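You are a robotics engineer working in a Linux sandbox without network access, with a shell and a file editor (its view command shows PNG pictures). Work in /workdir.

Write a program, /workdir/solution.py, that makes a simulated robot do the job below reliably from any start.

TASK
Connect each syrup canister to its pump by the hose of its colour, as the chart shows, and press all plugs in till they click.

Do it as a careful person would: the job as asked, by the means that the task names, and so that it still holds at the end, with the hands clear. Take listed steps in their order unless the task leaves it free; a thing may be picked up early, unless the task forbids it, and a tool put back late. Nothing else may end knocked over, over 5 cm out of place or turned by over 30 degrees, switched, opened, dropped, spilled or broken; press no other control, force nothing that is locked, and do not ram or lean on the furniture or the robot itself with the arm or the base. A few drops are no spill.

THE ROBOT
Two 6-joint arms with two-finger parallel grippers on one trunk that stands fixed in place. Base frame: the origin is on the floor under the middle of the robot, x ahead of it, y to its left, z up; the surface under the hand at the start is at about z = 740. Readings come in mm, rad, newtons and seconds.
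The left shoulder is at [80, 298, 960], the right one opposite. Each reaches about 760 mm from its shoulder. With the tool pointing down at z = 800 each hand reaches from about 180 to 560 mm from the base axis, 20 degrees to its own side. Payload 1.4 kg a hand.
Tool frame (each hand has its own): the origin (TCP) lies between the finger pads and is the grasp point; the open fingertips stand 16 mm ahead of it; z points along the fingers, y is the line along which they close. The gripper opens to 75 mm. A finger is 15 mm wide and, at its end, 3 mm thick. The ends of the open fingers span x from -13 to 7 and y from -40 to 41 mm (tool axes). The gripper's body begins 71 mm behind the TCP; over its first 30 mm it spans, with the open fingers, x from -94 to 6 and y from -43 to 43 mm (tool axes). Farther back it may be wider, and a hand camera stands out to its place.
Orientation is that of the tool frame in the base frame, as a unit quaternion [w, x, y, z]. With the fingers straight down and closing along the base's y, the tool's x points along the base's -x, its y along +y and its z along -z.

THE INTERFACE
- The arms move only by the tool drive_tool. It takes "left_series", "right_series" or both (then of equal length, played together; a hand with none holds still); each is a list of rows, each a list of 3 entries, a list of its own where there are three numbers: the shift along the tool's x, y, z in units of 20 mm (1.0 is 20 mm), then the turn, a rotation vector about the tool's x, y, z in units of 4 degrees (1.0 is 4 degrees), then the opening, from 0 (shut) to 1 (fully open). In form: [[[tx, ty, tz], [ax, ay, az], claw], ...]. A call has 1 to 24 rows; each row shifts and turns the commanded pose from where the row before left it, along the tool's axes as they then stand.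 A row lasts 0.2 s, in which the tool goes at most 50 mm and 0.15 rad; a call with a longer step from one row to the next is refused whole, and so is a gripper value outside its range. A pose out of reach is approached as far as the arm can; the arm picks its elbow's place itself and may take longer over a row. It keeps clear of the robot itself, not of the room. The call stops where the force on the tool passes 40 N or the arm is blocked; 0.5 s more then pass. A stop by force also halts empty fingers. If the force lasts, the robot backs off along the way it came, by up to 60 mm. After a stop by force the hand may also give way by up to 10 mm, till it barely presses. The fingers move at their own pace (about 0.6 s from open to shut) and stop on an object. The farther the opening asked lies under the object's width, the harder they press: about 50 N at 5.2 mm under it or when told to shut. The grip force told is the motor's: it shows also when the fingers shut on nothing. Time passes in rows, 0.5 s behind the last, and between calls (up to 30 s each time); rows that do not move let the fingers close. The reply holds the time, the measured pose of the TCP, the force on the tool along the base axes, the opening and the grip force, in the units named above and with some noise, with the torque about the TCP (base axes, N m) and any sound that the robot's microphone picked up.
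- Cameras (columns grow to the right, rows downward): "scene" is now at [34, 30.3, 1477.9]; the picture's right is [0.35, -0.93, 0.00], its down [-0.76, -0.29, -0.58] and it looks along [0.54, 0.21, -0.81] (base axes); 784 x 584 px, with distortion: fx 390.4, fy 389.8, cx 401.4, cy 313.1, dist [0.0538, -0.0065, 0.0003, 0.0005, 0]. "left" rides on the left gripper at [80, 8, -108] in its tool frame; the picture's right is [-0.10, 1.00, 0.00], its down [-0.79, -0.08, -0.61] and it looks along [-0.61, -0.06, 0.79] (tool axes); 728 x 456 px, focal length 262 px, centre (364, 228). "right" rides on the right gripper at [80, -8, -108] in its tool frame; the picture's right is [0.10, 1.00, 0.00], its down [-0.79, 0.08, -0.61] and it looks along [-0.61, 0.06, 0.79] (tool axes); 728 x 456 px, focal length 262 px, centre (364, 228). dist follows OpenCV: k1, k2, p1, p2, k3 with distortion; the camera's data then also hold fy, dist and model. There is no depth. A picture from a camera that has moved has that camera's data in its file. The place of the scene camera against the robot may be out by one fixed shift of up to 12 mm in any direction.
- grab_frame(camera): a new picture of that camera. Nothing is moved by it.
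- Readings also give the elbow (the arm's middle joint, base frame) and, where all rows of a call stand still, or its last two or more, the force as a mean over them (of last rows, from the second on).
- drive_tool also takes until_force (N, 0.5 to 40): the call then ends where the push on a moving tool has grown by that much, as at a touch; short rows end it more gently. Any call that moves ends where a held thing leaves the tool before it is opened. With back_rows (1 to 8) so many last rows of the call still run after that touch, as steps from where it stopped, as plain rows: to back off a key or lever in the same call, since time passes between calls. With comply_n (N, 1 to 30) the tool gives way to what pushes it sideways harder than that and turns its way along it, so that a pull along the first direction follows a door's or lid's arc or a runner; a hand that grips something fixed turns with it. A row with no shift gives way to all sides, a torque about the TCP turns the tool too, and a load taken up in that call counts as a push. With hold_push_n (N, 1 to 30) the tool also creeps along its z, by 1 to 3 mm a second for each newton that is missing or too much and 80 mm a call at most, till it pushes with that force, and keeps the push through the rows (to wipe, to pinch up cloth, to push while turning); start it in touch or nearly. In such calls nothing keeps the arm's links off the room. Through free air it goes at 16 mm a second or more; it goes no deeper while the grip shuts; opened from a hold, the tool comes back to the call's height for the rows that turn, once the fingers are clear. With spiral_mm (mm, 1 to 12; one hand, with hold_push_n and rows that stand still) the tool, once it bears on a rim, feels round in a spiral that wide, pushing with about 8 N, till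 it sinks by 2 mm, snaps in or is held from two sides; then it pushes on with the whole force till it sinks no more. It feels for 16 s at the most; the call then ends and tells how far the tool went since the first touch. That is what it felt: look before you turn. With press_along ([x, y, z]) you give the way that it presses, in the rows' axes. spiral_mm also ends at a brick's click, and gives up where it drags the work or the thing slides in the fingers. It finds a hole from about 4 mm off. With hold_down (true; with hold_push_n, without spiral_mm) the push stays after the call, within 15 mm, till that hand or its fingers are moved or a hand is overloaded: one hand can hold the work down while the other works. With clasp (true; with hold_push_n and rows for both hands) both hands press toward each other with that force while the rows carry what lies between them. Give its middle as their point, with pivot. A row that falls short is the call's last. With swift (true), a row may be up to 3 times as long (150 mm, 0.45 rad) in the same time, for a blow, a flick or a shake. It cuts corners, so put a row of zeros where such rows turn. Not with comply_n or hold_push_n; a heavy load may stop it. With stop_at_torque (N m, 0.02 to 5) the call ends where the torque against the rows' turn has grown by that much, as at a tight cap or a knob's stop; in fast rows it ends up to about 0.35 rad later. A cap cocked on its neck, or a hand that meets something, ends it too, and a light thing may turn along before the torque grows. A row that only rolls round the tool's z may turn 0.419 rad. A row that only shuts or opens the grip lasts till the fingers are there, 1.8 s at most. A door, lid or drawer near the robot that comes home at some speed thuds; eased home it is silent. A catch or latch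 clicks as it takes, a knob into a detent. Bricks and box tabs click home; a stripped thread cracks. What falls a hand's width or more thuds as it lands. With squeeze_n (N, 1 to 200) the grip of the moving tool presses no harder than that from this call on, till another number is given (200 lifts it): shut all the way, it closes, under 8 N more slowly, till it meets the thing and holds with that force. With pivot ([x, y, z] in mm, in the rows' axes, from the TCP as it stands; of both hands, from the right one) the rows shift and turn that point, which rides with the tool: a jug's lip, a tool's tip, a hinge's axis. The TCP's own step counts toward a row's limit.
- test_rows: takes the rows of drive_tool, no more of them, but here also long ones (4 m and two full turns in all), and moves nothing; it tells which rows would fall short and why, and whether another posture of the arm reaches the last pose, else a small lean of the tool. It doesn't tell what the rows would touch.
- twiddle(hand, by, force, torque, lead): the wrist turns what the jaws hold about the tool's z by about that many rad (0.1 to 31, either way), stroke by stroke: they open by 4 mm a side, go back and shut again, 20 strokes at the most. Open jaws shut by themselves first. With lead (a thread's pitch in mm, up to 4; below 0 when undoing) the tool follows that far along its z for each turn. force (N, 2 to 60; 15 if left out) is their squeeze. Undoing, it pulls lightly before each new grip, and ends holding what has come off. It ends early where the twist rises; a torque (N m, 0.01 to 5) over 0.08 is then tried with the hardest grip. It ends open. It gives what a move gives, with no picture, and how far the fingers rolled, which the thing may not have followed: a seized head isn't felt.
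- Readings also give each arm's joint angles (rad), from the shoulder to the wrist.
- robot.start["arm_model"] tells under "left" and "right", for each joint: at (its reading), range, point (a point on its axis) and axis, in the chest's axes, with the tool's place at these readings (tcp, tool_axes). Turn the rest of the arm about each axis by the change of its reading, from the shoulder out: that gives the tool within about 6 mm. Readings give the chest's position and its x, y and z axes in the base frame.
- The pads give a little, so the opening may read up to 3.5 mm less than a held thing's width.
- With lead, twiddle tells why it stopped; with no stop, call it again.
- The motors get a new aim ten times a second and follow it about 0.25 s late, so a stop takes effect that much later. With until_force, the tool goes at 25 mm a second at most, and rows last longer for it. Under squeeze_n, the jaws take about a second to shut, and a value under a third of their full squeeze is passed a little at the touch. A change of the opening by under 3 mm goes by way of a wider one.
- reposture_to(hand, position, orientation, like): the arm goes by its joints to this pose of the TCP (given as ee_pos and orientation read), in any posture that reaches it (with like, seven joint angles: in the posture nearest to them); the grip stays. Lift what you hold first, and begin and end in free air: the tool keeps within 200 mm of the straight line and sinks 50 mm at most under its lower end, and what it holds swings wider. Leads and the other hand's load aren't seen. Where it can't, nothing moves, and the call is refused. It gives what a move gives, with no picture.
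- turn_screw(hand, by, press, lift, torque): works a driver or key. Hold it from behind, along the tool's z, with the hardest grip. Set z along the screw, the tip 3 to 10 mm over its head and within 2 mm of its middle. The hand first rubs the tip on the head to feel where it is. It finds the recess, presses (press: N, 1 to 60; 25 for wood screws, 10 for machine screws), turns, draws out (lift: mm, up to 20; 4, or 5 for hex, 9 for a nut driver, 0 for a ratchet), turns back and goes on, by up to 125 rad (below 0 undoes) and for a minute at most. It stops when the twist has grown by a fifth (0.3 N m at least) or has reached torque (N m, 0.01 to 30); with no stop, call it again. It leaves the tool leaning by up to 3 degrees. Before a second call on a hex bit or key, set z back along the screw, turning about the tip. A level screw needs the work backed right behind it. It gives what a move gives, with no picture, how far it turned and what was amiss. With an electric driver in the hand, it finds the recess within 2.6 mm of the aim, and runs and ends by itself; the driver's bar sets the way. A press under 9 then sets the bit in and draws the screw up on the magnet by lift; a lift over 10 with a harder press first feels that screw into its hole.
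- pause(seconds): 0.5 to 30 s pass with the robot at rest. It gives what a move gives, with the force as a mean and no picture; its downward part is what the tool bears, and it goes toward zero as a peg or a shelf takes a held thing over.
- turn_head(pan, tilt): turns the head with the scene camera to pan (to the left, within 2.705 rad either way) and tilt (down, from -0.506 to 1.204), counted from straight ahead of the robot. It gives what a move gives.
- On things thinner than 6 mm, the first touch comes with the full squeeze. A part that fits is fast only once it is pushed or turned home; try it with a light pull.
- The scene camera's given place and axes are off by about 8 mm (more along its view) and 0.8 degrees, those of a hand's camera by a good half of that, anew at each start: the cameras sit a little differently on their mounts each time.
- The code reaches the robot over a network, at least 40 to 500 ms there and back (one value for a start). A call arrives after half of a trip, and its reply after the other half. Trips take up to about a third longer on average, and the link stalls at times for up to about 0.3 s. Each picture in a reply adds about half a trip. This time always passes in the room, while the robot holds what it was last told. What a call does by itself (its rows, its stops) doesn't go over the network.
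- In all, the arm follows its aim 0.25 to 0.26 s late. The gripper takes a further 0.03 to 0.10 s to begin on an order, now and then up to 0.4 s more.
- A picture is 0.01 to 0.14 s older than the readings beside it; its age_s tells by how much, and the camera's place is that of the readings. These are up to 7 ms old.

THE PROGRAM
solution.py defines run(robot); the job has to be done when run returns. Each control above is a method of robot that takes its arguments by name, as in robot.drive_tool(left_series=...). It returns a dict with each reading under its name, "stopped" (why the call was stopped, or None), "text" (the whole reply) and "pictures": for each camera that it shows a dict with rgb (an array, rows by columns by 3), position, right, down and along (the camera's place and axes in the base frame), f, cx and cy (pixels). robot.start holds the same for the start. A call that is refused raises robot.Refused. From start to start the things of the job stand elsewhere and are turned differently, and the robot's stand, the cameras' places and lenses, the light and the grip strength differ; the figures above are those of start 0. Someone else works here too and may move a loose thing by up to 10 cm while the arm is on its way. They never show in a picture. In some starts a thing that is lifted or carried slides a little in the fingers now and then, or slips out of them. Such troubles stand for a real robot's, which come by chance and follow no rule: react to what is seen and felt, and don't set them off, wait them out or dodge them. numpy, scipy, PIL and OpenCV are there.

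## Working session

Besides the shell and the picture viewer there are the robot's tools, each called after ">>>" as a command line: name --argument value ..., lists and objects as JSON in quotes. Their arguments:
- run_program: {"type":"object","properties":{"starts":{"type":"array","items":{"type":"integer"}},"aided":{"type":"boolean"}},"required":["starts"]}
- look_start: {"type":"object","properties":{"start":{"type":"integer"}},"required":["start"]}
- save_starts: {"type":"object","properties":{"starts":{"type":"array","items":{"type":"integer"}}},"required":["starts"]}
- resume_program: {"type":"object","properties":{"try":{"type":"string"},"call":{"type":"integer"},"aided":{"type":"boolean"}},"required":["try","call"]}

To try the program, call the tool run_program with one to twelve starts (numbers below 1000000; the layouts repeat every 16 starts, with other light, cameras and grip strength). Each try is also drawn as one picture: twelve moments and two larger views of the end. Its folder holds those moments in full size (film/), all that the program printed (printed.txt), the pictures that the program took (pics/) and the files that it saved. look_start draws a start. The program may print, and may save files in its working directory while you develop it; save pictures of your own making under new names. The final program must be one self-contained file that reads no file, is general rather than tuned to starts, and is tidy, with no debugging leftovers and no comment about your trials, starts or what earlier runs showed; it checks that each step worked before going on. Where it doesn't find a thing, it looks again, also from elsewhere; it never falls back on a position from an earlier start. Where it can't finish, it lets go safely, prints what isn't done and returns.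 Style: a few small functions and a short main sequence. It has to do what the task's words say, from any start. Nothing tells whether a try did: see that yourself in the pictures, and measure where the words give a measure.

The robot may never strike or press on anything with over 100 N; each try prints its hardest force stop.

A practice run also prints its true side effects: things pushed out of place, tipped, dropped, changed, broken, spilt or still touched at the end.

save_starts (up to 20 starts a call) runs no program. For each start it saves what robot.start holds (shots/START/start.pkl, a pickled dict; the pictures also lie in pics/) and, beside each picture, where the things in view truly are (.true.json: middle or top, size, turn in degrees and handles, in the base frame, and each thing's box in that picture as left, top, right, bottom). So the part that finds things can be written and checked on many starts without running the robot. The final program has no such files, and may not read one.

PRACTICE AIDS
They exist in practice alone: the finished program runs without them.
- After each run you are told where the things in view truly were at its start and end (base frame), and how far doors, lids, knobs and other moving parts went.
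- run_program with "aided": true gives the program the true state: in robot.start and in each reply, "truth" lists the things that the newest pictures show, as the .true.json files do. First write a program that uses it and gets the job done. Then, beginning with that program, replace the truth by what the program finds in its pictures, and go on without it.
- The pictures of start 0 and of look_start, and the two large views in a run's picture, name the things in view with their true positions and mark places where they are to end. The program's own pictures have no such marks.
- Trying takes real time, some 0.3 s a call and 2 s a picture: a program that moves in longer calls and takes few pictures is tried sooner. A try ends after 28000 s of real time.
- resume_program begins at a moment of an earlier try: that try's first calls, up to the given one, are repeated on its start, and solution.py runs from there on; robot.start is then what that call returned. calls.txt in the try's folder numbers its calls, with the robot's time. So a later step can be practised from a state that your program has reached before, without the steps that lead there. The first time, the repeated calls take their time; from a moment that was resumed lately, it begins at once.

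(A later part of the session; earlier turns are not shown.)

View /tmp/m.png

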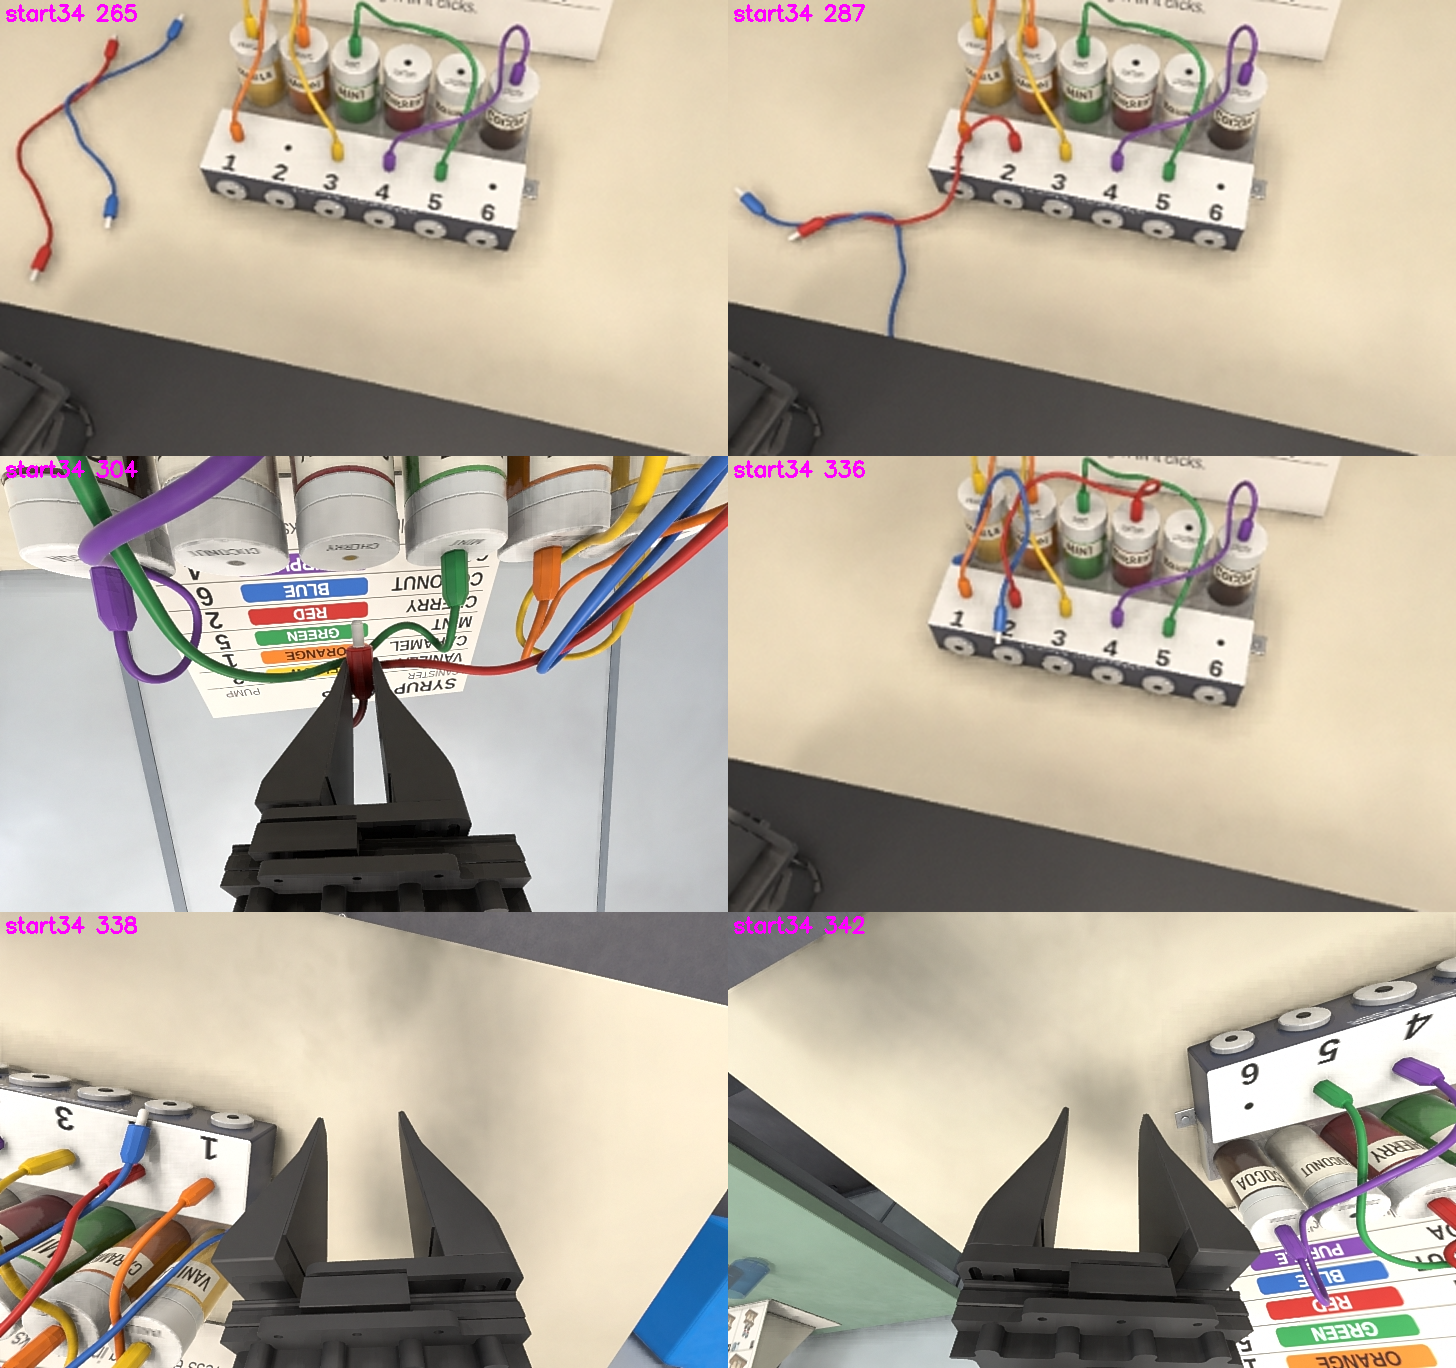

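```bash
cd /workdir/dev; wc -l s*.py; cat s3_vision.py
```

```text
   188 s1_geometry.py
   253 s2_calibration.py
   343 s3_vision.py
   483 s4_planning.py
   139 s5_arm.py
   647 s6_job.py
  2053 total
from s2_calibration import *

# ---------------------------------------------------------------- hoses and plugs in pictures

# Each colour's range of hue in degrees, the saturation at which a pixel is half covered by it, and its faintest tint.
HUES = {"red": (345, 374, 0.42, 0.16), "orange": (14, 36, 0.47, 0.17), "yellow": (36, 62, 0.45, 0.17),
        "green": (85, 165, 0.24, 0.09), "blue": (198, 242, 0.24, 0.15), "purple": (250, 325, 0.22, 0.09)}

# Boxes in the doser's frame, as their lowest and highest corners.
HOUSING = np.array([[-51, -172, -60], [36, 172, 0]])
CANISTERS = np.array([[64, -166, -60], [117, 166, 64]])
RACK = np.array([[36, -195, -60], [135, 195, -45]])

Plug = namedtuple("Plug", "centre pin quality")


def sight_hits(shot, pixels, doser, box):
    """The depth at which each line of sight enters a box of the doser, or infinity."""
    origin, rays = apply(invert(doser), shot.T[:3, 3]), shot.rays(pixels) @ doser[:3, :3] + 1e-9
    ends = (box[:, None] - origin) / rays
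    entry = np.maximum(ends.min(0).max(1), 0)
    return np.where(entry < ends.max(0).min(1), entry, np.inf)


def colour_cover(rgb):
    """For each colour, how much of each pixel it covers."""
    hue, saturation, value = cv2.split(cv2.cvtColor(rgb.astype(np.float32), cv2.COLOR_RGB2HSV))
    vivid = np.clip((saturation * value - 12) / 10, 0, 1)
    return {colour: np.clip((saturation - half) / 0.25 + 0.5, 0, 1) * vivid * ((hue - low) % 360 < high - low)
            for colour, (low, high, half, _) in HUES.items()}


def colour_traces(rgb):
    """For each colour, the pixels that it tints against the ground round them, as even a thin hose does."""
    ground = cv2.medianBlur(rgb, 17).astype(np.float32)
    hue, saturation, value = cv2.split(cv2.cvtColor(rgb / (ground + 1), cv2.COLOR_RGB2HSV))
    tint = saturation * value * (ground.min(2) > 55)
    return {colour: (tint > least) & ((hue - low) % 360 < high - low) for colour, (low, high, _, least) in HUES.items()}


def sort_colours(shot, doser, table_outline, bars):
    """Notes where a picture shows hoses, and where it cannot tell: on dark parts and on other coloured things."""
    shot.colours, shot.traces, shot.unclear = colour_cover(shot.rgb), colour_traces(shot.rgb), shot.rgb.max(2) < 75
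    for colour, cover in shot.colours.items():
        rows, columns = np.nonzero(cover + shot.traces[colour])
        pixels = np.c_[columns, rows]
        spots = shot.on_plane(pixels, doser[2, 3] - DOSER_HEIGHT)
        other = (room_on_table(table_outline, spots) < -60) | (sight_hits(shot, pixels, doser, bars) < np.inf)
        for box in (CANISTERS, HOUSING - [[0, 0, 0], [0, 0, 1]])[:2 if colour == "blue" else 1]:
            other |= sight_hits(shot, pixels, doser, box + [[-2], [2]]) < np.inf
        shot.unclear[rows, columns] |= cover[rows, columns] > 0.3 * ~other
        cover[rows[other], columns[other]] = shot.traces[colour][rows[other], columns[other]] = 0


def find_table(shot, doser):
    """The table top's edges, as rows (a, b, c) with a x + b y + c the distance inward."""
    x, y = np.mgrid[0:1000:5, -1200:1200:5]
    top = shot.sample(np.stack([x, y, np.full(x.shape, doser[2, 3] - DOSER_HEIGHT)], -1)) + 1.0
    ahead = (abs(x - doser[0, 3] + 100) < 30) & (abs(y - doser[1, 3]) < 150)
    ratio = top / np.median(top[ahead], axis=0)
    alike = (ratio.min(2) > 0.55) & (np.ptp(ratio, axis=2) < 0.09)
    _, labels = cv2.connectedComponents(cv2.morphologyEx(alike.astype(np.uint8), cv2.MORPH_OPEN, np.ones((3, 3))))
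    parts = [k for k in np.unique(labels[(abs(x - doser[0, 3] + 20) < 90) & (abs(y - doser[1, 3]) < 400)]) if k]
    surface = np.isin(labels, parts)
    corners = cv2.convexHull(np.c_[x[surface], y[surface]].astype(np.int32))
    corners = cv2.approxPolyDP(corners, 8, True)[:, 0].astype(float)
    inward = np.array([unit(d) for d in np.roll(corners, -1, 0) - corners]) @ [[0, 1], [-1, 0]]
    return np.c_[inward, -(inward * corners).sum(1)]


def room_on_table(outline, points):
    return (np.asarray(points)[..., :2] @ outline[:, :2].T + outline[:, 2]).min(-1)


RING = np.array([[np.cos(a), np.sin(a)] for a in np.arange(24) * np.pi / 12])
PLUG_SHAPES = [[(GRIP_FRONT, GRIP_RADIUS), (GRIP_BACK, GRIP_RADIUS), (PLUG_BACK, 3.0)],
               [(PLUG_BACK, HOSE_RADIUS), (PLUG_BACK - 6, HOSE_RADIUS)],
               [(GRIP_FRONT, PIN_RADIUS), (PIN_TIP, PIN_RADIUS)]]


def beyond_outline(shot, centre, pin, pixels):
    """How many pixels each pixel lies outside the coloured part of a plug and the start of its hose."""
    sight = centre + GRIP_FRONT * pin - shot.T[:3, 3]
    across = unit(np.cross(pin, sight))
    ring = RING @ [across, np.cross(pin, across)]
    side = unit(np.diff(shot.project([centre, centre + across]), axis=0)[0])
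    normals = RING @ [side, [-side[1], side[0]]]
    reach = normals @ pixels.T
    grip, hose, steel = ((reach - (normals @ shot.project(np.vstack([centre + s * pin + r * ring for s, r in shape])).T)
                          .max(1, keepdims=True)).max(0) for shape in PLUG_SHAPES)
    return np.maximum(np.minimum(grip, hose), -steel if sight @ pin < 0 else -np.inf)


def pin_direction(yaw, dip):
    return heading(yaw) * np.cos(dip) - UP * np.sin(dip)


def resting_height(dip):
    """How high a plug's middle is when it touches the table with its pin dipped so far."""
    return max(s * np.sin(dip) + r * abs(np.cos(dip))
               for s, r in ((PIN_TIP, PIN_RADIUS), (GRIP_FRONT, 6.5), (GRIP_BACK, 6.5)))


class Patch:
    """The pixels of a picture round a plug."""

    def __init__(self, shot, colour, centre):
        self.shot, self.scale = shot, shot.f / max((centre - shot.T[:3, 3]) @ shot.T[:3, 2], 40)
        size = 36 * self.scale * np.linalg.norm(shot.rays(shot.project(centre)))
        self.step = int(size / 28) + 1
        offsets = np.arange(-int(size), int(size) + 1, self.step)
        grid = np.stack(np.meshgrid(offsets, offsets), -1).reshape(-1, 2)
        pixels = (shot.project(centre).astype(int) + grid)[np.hypot(*grid.T) < size]
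        pixels = pixels[shot.inside(pixels, 1)]
        at = pixels[:, 1], pixels[:, 0]
        own, unclear, rgb = shot.colours[colour][at], shot.unclear[at], shot.rgb[at].astype(float)
        core, ground = own > 0.7 * own.max(initial=0.1), (own == 0) & ~unclear
        telling = (own > 0.1) | ~unclear
        if core.sum() > 3 and ground.sum() > 3:
            parts = np.linalg.lstsq(np.c_[np.median(rgb[core], 0), np.median(rgb[ground], 0)], rgb.T, rcond=None)[0]
            own = np.clip((parts[0] / np.maximum(parts.sum(0), 0.1) - 0.5) * 1.5 + 0.5, 0, 1)
        self.pixels, self.cover = pixels[telling], own[telling]

    def outside(self, centre, pin, slip=(0, 0, 0)):
        return beyond_outline(self.shot, centre, pin, self.pixels + np.array(slip[:2]) * self.scale) - slip[2] * self.scale

    def misfit(self, *plug):
        return 0.5 - 0.5 * np.tanh(self.outside(*plug) / (0.7 + 0.3 * self.step)) - self.cover

    def quality(self, *plug):
        """1 where the colour fills the plug's outline and nothing near it, 0 or less where they differ."""
        outside = self.outside(*plug)
        area = 380 * (self.scale / self.step) ** 2
        wrong = (self.misfit(*plug)[outside < 6 * self.scale] ** 2).sum()
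        return (self.cover[outside < 0].sum() - wrong) / max((outside < 0).sum(), 0.6 * area)


def fit_plug(shots, colour, guess, table):
    """The plug's pose that best explains its outline in the pictures, resting on the table if they allow that."""
    patches = [Patch(s, colour, guess.centre) for s in shots]
    slips = np.array([[4, 4, 0.8] if s.camera == "scene" and len(shots) > 1 else [0.4, 0.4, 0.4] for s in shots])

    def residuals(x):
        pin, own = pin_direction(*x[3:5]), x[5:].reshape(-1, 3)
        lift = (x[2] - table - resting_height(x[4])) / 0.5
        rest = lift if len(shots) == 1 else np.sign(lift) * np.sqrt(8 * np.log1p(lift ** 2 / 8))
        lean = np.sign(x[4]) * np.sqrt(2 * np.log1p((x[4] / 0.08) ** 2))
        return np.concatenate([p.misfit(x[:3], pin, s) for p, s in zip(patches, own)] + [(own / slips).ravel(), [rest, lean]])

    x = np.r_[guess.centre, np.arctan2(guess.pin[1], guess.pin[0]), -np.arcsin(guess.pin[2]), np.zeros(slips.size)]
    x = least_squares(residuals, x, x_scale=np.r_[1, 1, 1, 0.08, 0.08, slips.ravel()], max_nfev=25, ftol=1e-4).x
    pin = pin_direction(*x[3:5])
    return Plug(x[:3], pin, np.mean([p.quality(x[:3], pin, s) for p, s in zip(patches, x[5:].reshape(-1, 3))]))


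def parallax(plug, eye, other_eye):
    """The sine of the angle round a plug's axis between two lines of sight."""
    return np.linalg.norm(np.cross(*(unit(np.cross(plug.pin, e - plug.centre)) for e in (eye, other_eye))))


def triangulate(shots, plugs):
    """The plug that looks in each of two pictures as the plug found there does."""
    eyes = [shot.T[:3, 3] for shot in shots]
    sights = [unit(plug.centre - eye) for plug, eye in zip(plugs, eyes)]
    across = [np.eye(3) - np.outer(sight, sight) for sight in sights]
    centre = np.linalg.solve(sum(across) + 0.01 * np.eye(3), sum(A @ eye for A, eye in zip(across, eyes)) + 0.01 * plugs[1].centre)
    pin = np.cross(*(unit(np.cross(sight, plug.pin)) for sight, plug in zip(sights, plugs)))
    return Plug(centre, unit(pin * np.sign(pin @ across[1] @ plugs[1].pin) + 0.05 * plugs[1].pin), 0)


def thick_spots(shot, colour, doser):
    """The pixels at which a hose of this colour is as thick as a plug, each with the height of what lies behind it."""
    mask = cv2.resize(shot.colours[colour], None, fx=2, fy=2) > 0.45
    radius = cv2.distanceTransform(mask.astype(np.uint8), cv2.DIST_L2, 5) / 2
    rows, columns = np.nonzero((radius > 1) & (radius >= cv2.dilate(radius, np.ones((5, 5)))))
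    pixels = np.c_[columns, rows] / 2 - 0.25
    depths = np.minimum(shot.depth_at(pixels, doser[2, 3] - DOSER_HEIGHT + 7),
                        sight_hits(shot, pixels, doser, HOUSING + [[0, 0, 0], [0, 0, 7]]))
    grounds, size = shot.T[2, 3] + depths * shot.rays(pixels)[:, 2] - 7, radius[rows, columns] * depths / shot.f
    found = []
    for i in np.argsort(abs(size - 7)):
        if 4.0 < size[i] < 12 and all(np.linalg.norm(pixels[i] - p) > 2.5 * radius[rows[i], columns[i]] for p, _ in found):
            found.append((pixels[i], grounds[i]))
    return found


def guess_plug(shot, colour, pixel, table):
    """The best fit in one picture of a plug that shows at this pixel."""
    patch, guesses = Patch(shot, colour, shot.on_plane(pixel, table + 10)), []
    for dip in (0, 0.8):
        middle = shot.on_plane(pixel, table + resting_height(dip) + 3.5 * np.sin(dip))
        pins = [pin_direction(yaw, dip) for yaw in np.arange(16) * np.pi / 8]
        costs = [(patch.misfit(middle + 3.5 * pin, pin) ** 2).sum() for pin in pins]
        pin = pins[np.argmin(costs)]
        guesses.append((min(costs) * (1 + dip / 4), Plug(middle + 3.5 * pin, pin, 0)))
    plug = fit_plug([shot], colour, min(guesses, key=lambda g: g[0])[1], table)
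    other = fit_plug([shot], colour, flipped(plug, table), table)
    return max(plug, other, key=lambda p: p.quality)


def flipped(plug, table):
    pin = unit(plug.pin * [-1, -1, 0])
    return Plug(np.r_[(plug.centre - 5 * plug.pin + 5 * pin)[:2], table + 6.5], pin, 0)


def find_plugs(shot, colour, doser, sockets, near=None):
    """The plugs of a colour in a picture, best first, but for those that stand in these sockets."""
    spots = thick_spots(shot, colour, doser)
    for number in sockets:
        standing = apply(doser, MARKS[number] + np.outer(np.linspace(3, 30, 10), UP))
        reach = 9 * shot.f / np.linalg.norm(standing[0] - shot.T[:3, 3])
        spots = [s for s in spots if distances(shot.project(standing), s[0][None]).min() > reach]
    if near is not None:
        spots.sort(key=lambda s: np.linalg.norm(shot.on_plane(s[0], s[1] + 7) - near))
    plugs = []
    for plug in sorted((guess_plug(shot, colour, *spot) for spot in spots[:5]), key=lambda p: -p.quality):
        if plug.quality > 0.45 and all(np.linalg.norm(plug.centre - p.centre) > 20 for p in plugs):
            plugs.append(plug)
    return plugs


def protrusion(shot, colour, place):
    """How much farther along its pin a held plug sticks out than it would at a place: its colour ends there."""
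    pin, eye, along = place[:3, 2], shot.T[:3, 3] - place[:3, 3], np.arange(-8, 12, 0.25)
    line = place[:3, 3] + GRIP_RADIUS * unit(eye - pin * (eye @ pin)) + np.outer(GRIP_FRONT + along, pin)
    score = np.cumsum(colour_cover(shot.sample(line[None]))[colour][0] - 0.5)
    return along[score.argmax()] if 0 < score.max() > score[-1] else 0.0


def pieces(shot, colour):
    """A mask for each piece of a hose in a scene picture; the blurred edges of other hoses make only scraps."""
    _, labels, stats, _ = cv2.connectedComponentsWithStats(shot.traces[colour].astype(np.uint8))
    return [(labels == k).astype(np.uint8) for k in np.nonzero(stats[:, 4] > 35)[0][1:]]


def hose_places(shot, colour, table):
    """Where a hose would lie on the table, by a scene picture."""
    return shot.on_plane(np.argwhere(sum(pieces(shot, colour)) * shot.traces[colour])[:, ::-1], table + 3)


def stretches(points):
    """Short pieces of a hose that lies at these points, each as if it were a plug; a straight one has a high quality."""
    found = []
    for point in points:
        if all(np.linalg.norm(point - other.centre) > 25 for other in found):
            near = points[np.linalg.norm(points - point, axis=1) < 16]
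            spreads, axes = np.linalg.eigh(np.cov(near.T, bias=True) + np.diag([1, 1, 0]))
            found.append(Plug(near.mean(0), axes[:, 2], 1 - spreads[1] / spreads[2]))
    return found


def lies_under(shot, colour):
    """Whether another hose crosses over this one, and so parts its colour in the picture."""
    disc = cv2.getStructuringElement(cv2.MORPH_ELLIPSE, (13, 13))
    near = sum(cv2.dilate(piece, disc) for piece in pieces(shot, colour))
    return any(((near > 1) & piece).any() for other in HUES if other != colour for piece in pieces(shot, other))


def shows_empty(shot, socket, spots):
    """Whether a socket's dark hole shows, with no colour where a plug would stand."""
    covers = colour_cover(shot.sample(socket + np.outer(np.linspace(6, 22, 9), UP)[None]))
    return sum(covers.values()).mean() < 0.1 and np.linalg.norm(spots - shot.project(socket), axis=1).min() < 1.5


# ---------------------------------------------------------------- the chart

CHART_LEAN, BAR_HEIGHTS = np.radians(29), 135.5 - 26.6 * np.arange(6)
LID_NAMES, PUMP_DIGITS = MARKS[6:12] - [14.7, 0, 0], MARKS[:6] - [31, 0, 0]
FLAT = np.array([[0, -1, 0], [-1, 0, 0], [0, 0, -1]])  # the axes of print on the doser's top: along, down and into it


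def find_bars(shot, sheet):
    """For each colour, how well a bar of it shows on a sheet, and the pixel at its middle."""
    x, y = np.meshgrid(np.arange(-270, 271, 1.5), np.arange(-170, 171, 1.5))
    points, bars = apply(sheet, np.stack([x, y, 0 * x], -1)), {}
    for colour, cover in colour_cover(shot.sample(points)).items():
        cover = cv2.GaussianBlur(cover.astype(np.float32), (0, 0), 6, sigmaY=1)
        fill = 2 * cv2.blur(cover, (97, 15)) - 2.2 * cv2.blur(cover, (113, 29))
        bars[colour] = fill.max(), shot.project(points.reshape(-1, 3)[fill.argmax()])
    return bars


def chart_rows(shot, doser):
    """The frame of each colour's row on the chart, from the top: amid its bar, with x along it and y down the sheet."""
    sheets = [doser @ pose(turn(yaw * UP) @ turn([0, CHART_LEAN - np.pi / 2, 0]) @ FLAT, [283, 0, BAR_HEIGHTS.mean()])
              for yaw in np.radians(np.arange(-20, 21))]
    sheet, bars = max(((s, find_bars(shot, s)) for s in sheets), key=lambda o: sum(fill for fill, _ in o[1].values()))
    if min(fill for fill, _ in bars.values()) < 0.3:
        raise Trouble("the chart's coloured bars are not all seen")
    order = sorted(bars, key=lambda colour: -unit(shot.rays(bars[colour][1]))[2])
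    return {c: pose(sheet[:3, :3], shot.on_plane(bars[c][1], doser[2, 3] + z)) for c, z in zip(order, BAR_HEIGHTS)}


def chart_box(rows, doser, low, high, margin):
    """The box in the doser's frame round a rectangle of the sheet, which is counted from the lowest bar."""
    corners = apply(invert(doser) @ list(rows.values())[-1], [[x, y, 0] for x in (low[0], high[0]) for y in (low[1], high[1])])
    return np.array([corners.min(0) - margin, corners.max(0) + margin])


def lettering(shot, T, size, scale=(1, 1)):
    """The dark print round the origin of a frame, in a picture of that size whose pixels are scale mm wide and high."""
    x, y = np.meshgrid(*((np.arange(n) - n / 2) * step for n, step in zip(size, scale)))
    grey = cv2.GaussianBlur(shot.sample(apply(T, np.stack([x, y, 0 * x], -1))).mean(2).astype(np.float32), (0, 0), 0.8)
    ink = 1 - grey / np.maximum(cv2.morphologyEx(grey, cv2.MORPH_CLOSE, np.ones((15, 15))), 1)
    return np.maximum(ink - np.percentile(ink, 15, axis=1, keepdims=True) - 0.02, 0).astype(np.float32)


def likeness(a, b):
    """How well two letterings agree, in outline and in their strokes, where they agree best."""
    def strokes(ink):
        ink = np.pad(ink, ((6, 6), (20, 20)))
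        return ink - 0.8 * cv2.GaussianBlur(ink, (0, 0), 4)

    wide = np.pad(strokes(a), ((6, 6), (50, 50)))
    others = [strokes(cv2.resize(b, None, fx=stretch, fy=1)) for stretch in (0.96, 0.98, 1, 1.02, 1.04)]
    return max(cv2.matchTemplate(wide, other, cv2.TM_CCORR).max() / (np.linalg.norm(wide) * np.linalg.norm(other) + 1e-9) for other in others)


def pair_up(scores):
    """The column that goes with each row, and by how much every other pairing falls behind."""
    def best(barred=None):
        table = scores.copy()
        if barred:
            table[barred] = -1e3
        pairs = linear_sum_assignment(table, maximize=True)
        return table[pairs].sum(), pairs[1]

    total, columns = best()
    return columns, total - max(best(pair)[0] for pair in enumerate(columns))


def compare_digits(shot, rows, doser):
    """How like each row's pump number is to the number before each pump socket."""
    printed = [lettering(shot, doser @ pose(FLAT, p), (40, 28), (0.9, 0.9)) for p in PUMP_DIGITS]
    listed = [lettering(shot, T @ pose(np.eye(3), [116, 0, 0]), (44, 28)) for T in rows.values()]
    return np.array([[likeness(a, b) for b in printed] for a in listed])


def compare_names(shot, rows, doser, close_up, lids):
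    """How like each row's syrup is to the name on each of these lids."""
    printed = [lettering(close_up, doser @ pose(FLAT, p), (150, 26), (0.233, 0.34)) for p in LID_NAMES[lids]]
    listed = [lettering(shot, T @ pose(np.eye(3), [-162, 0, 0]), (152, 26)) for T in rows.values()]
    return np.array([[likeness(a, b) for b in printed] for a in listed])
```

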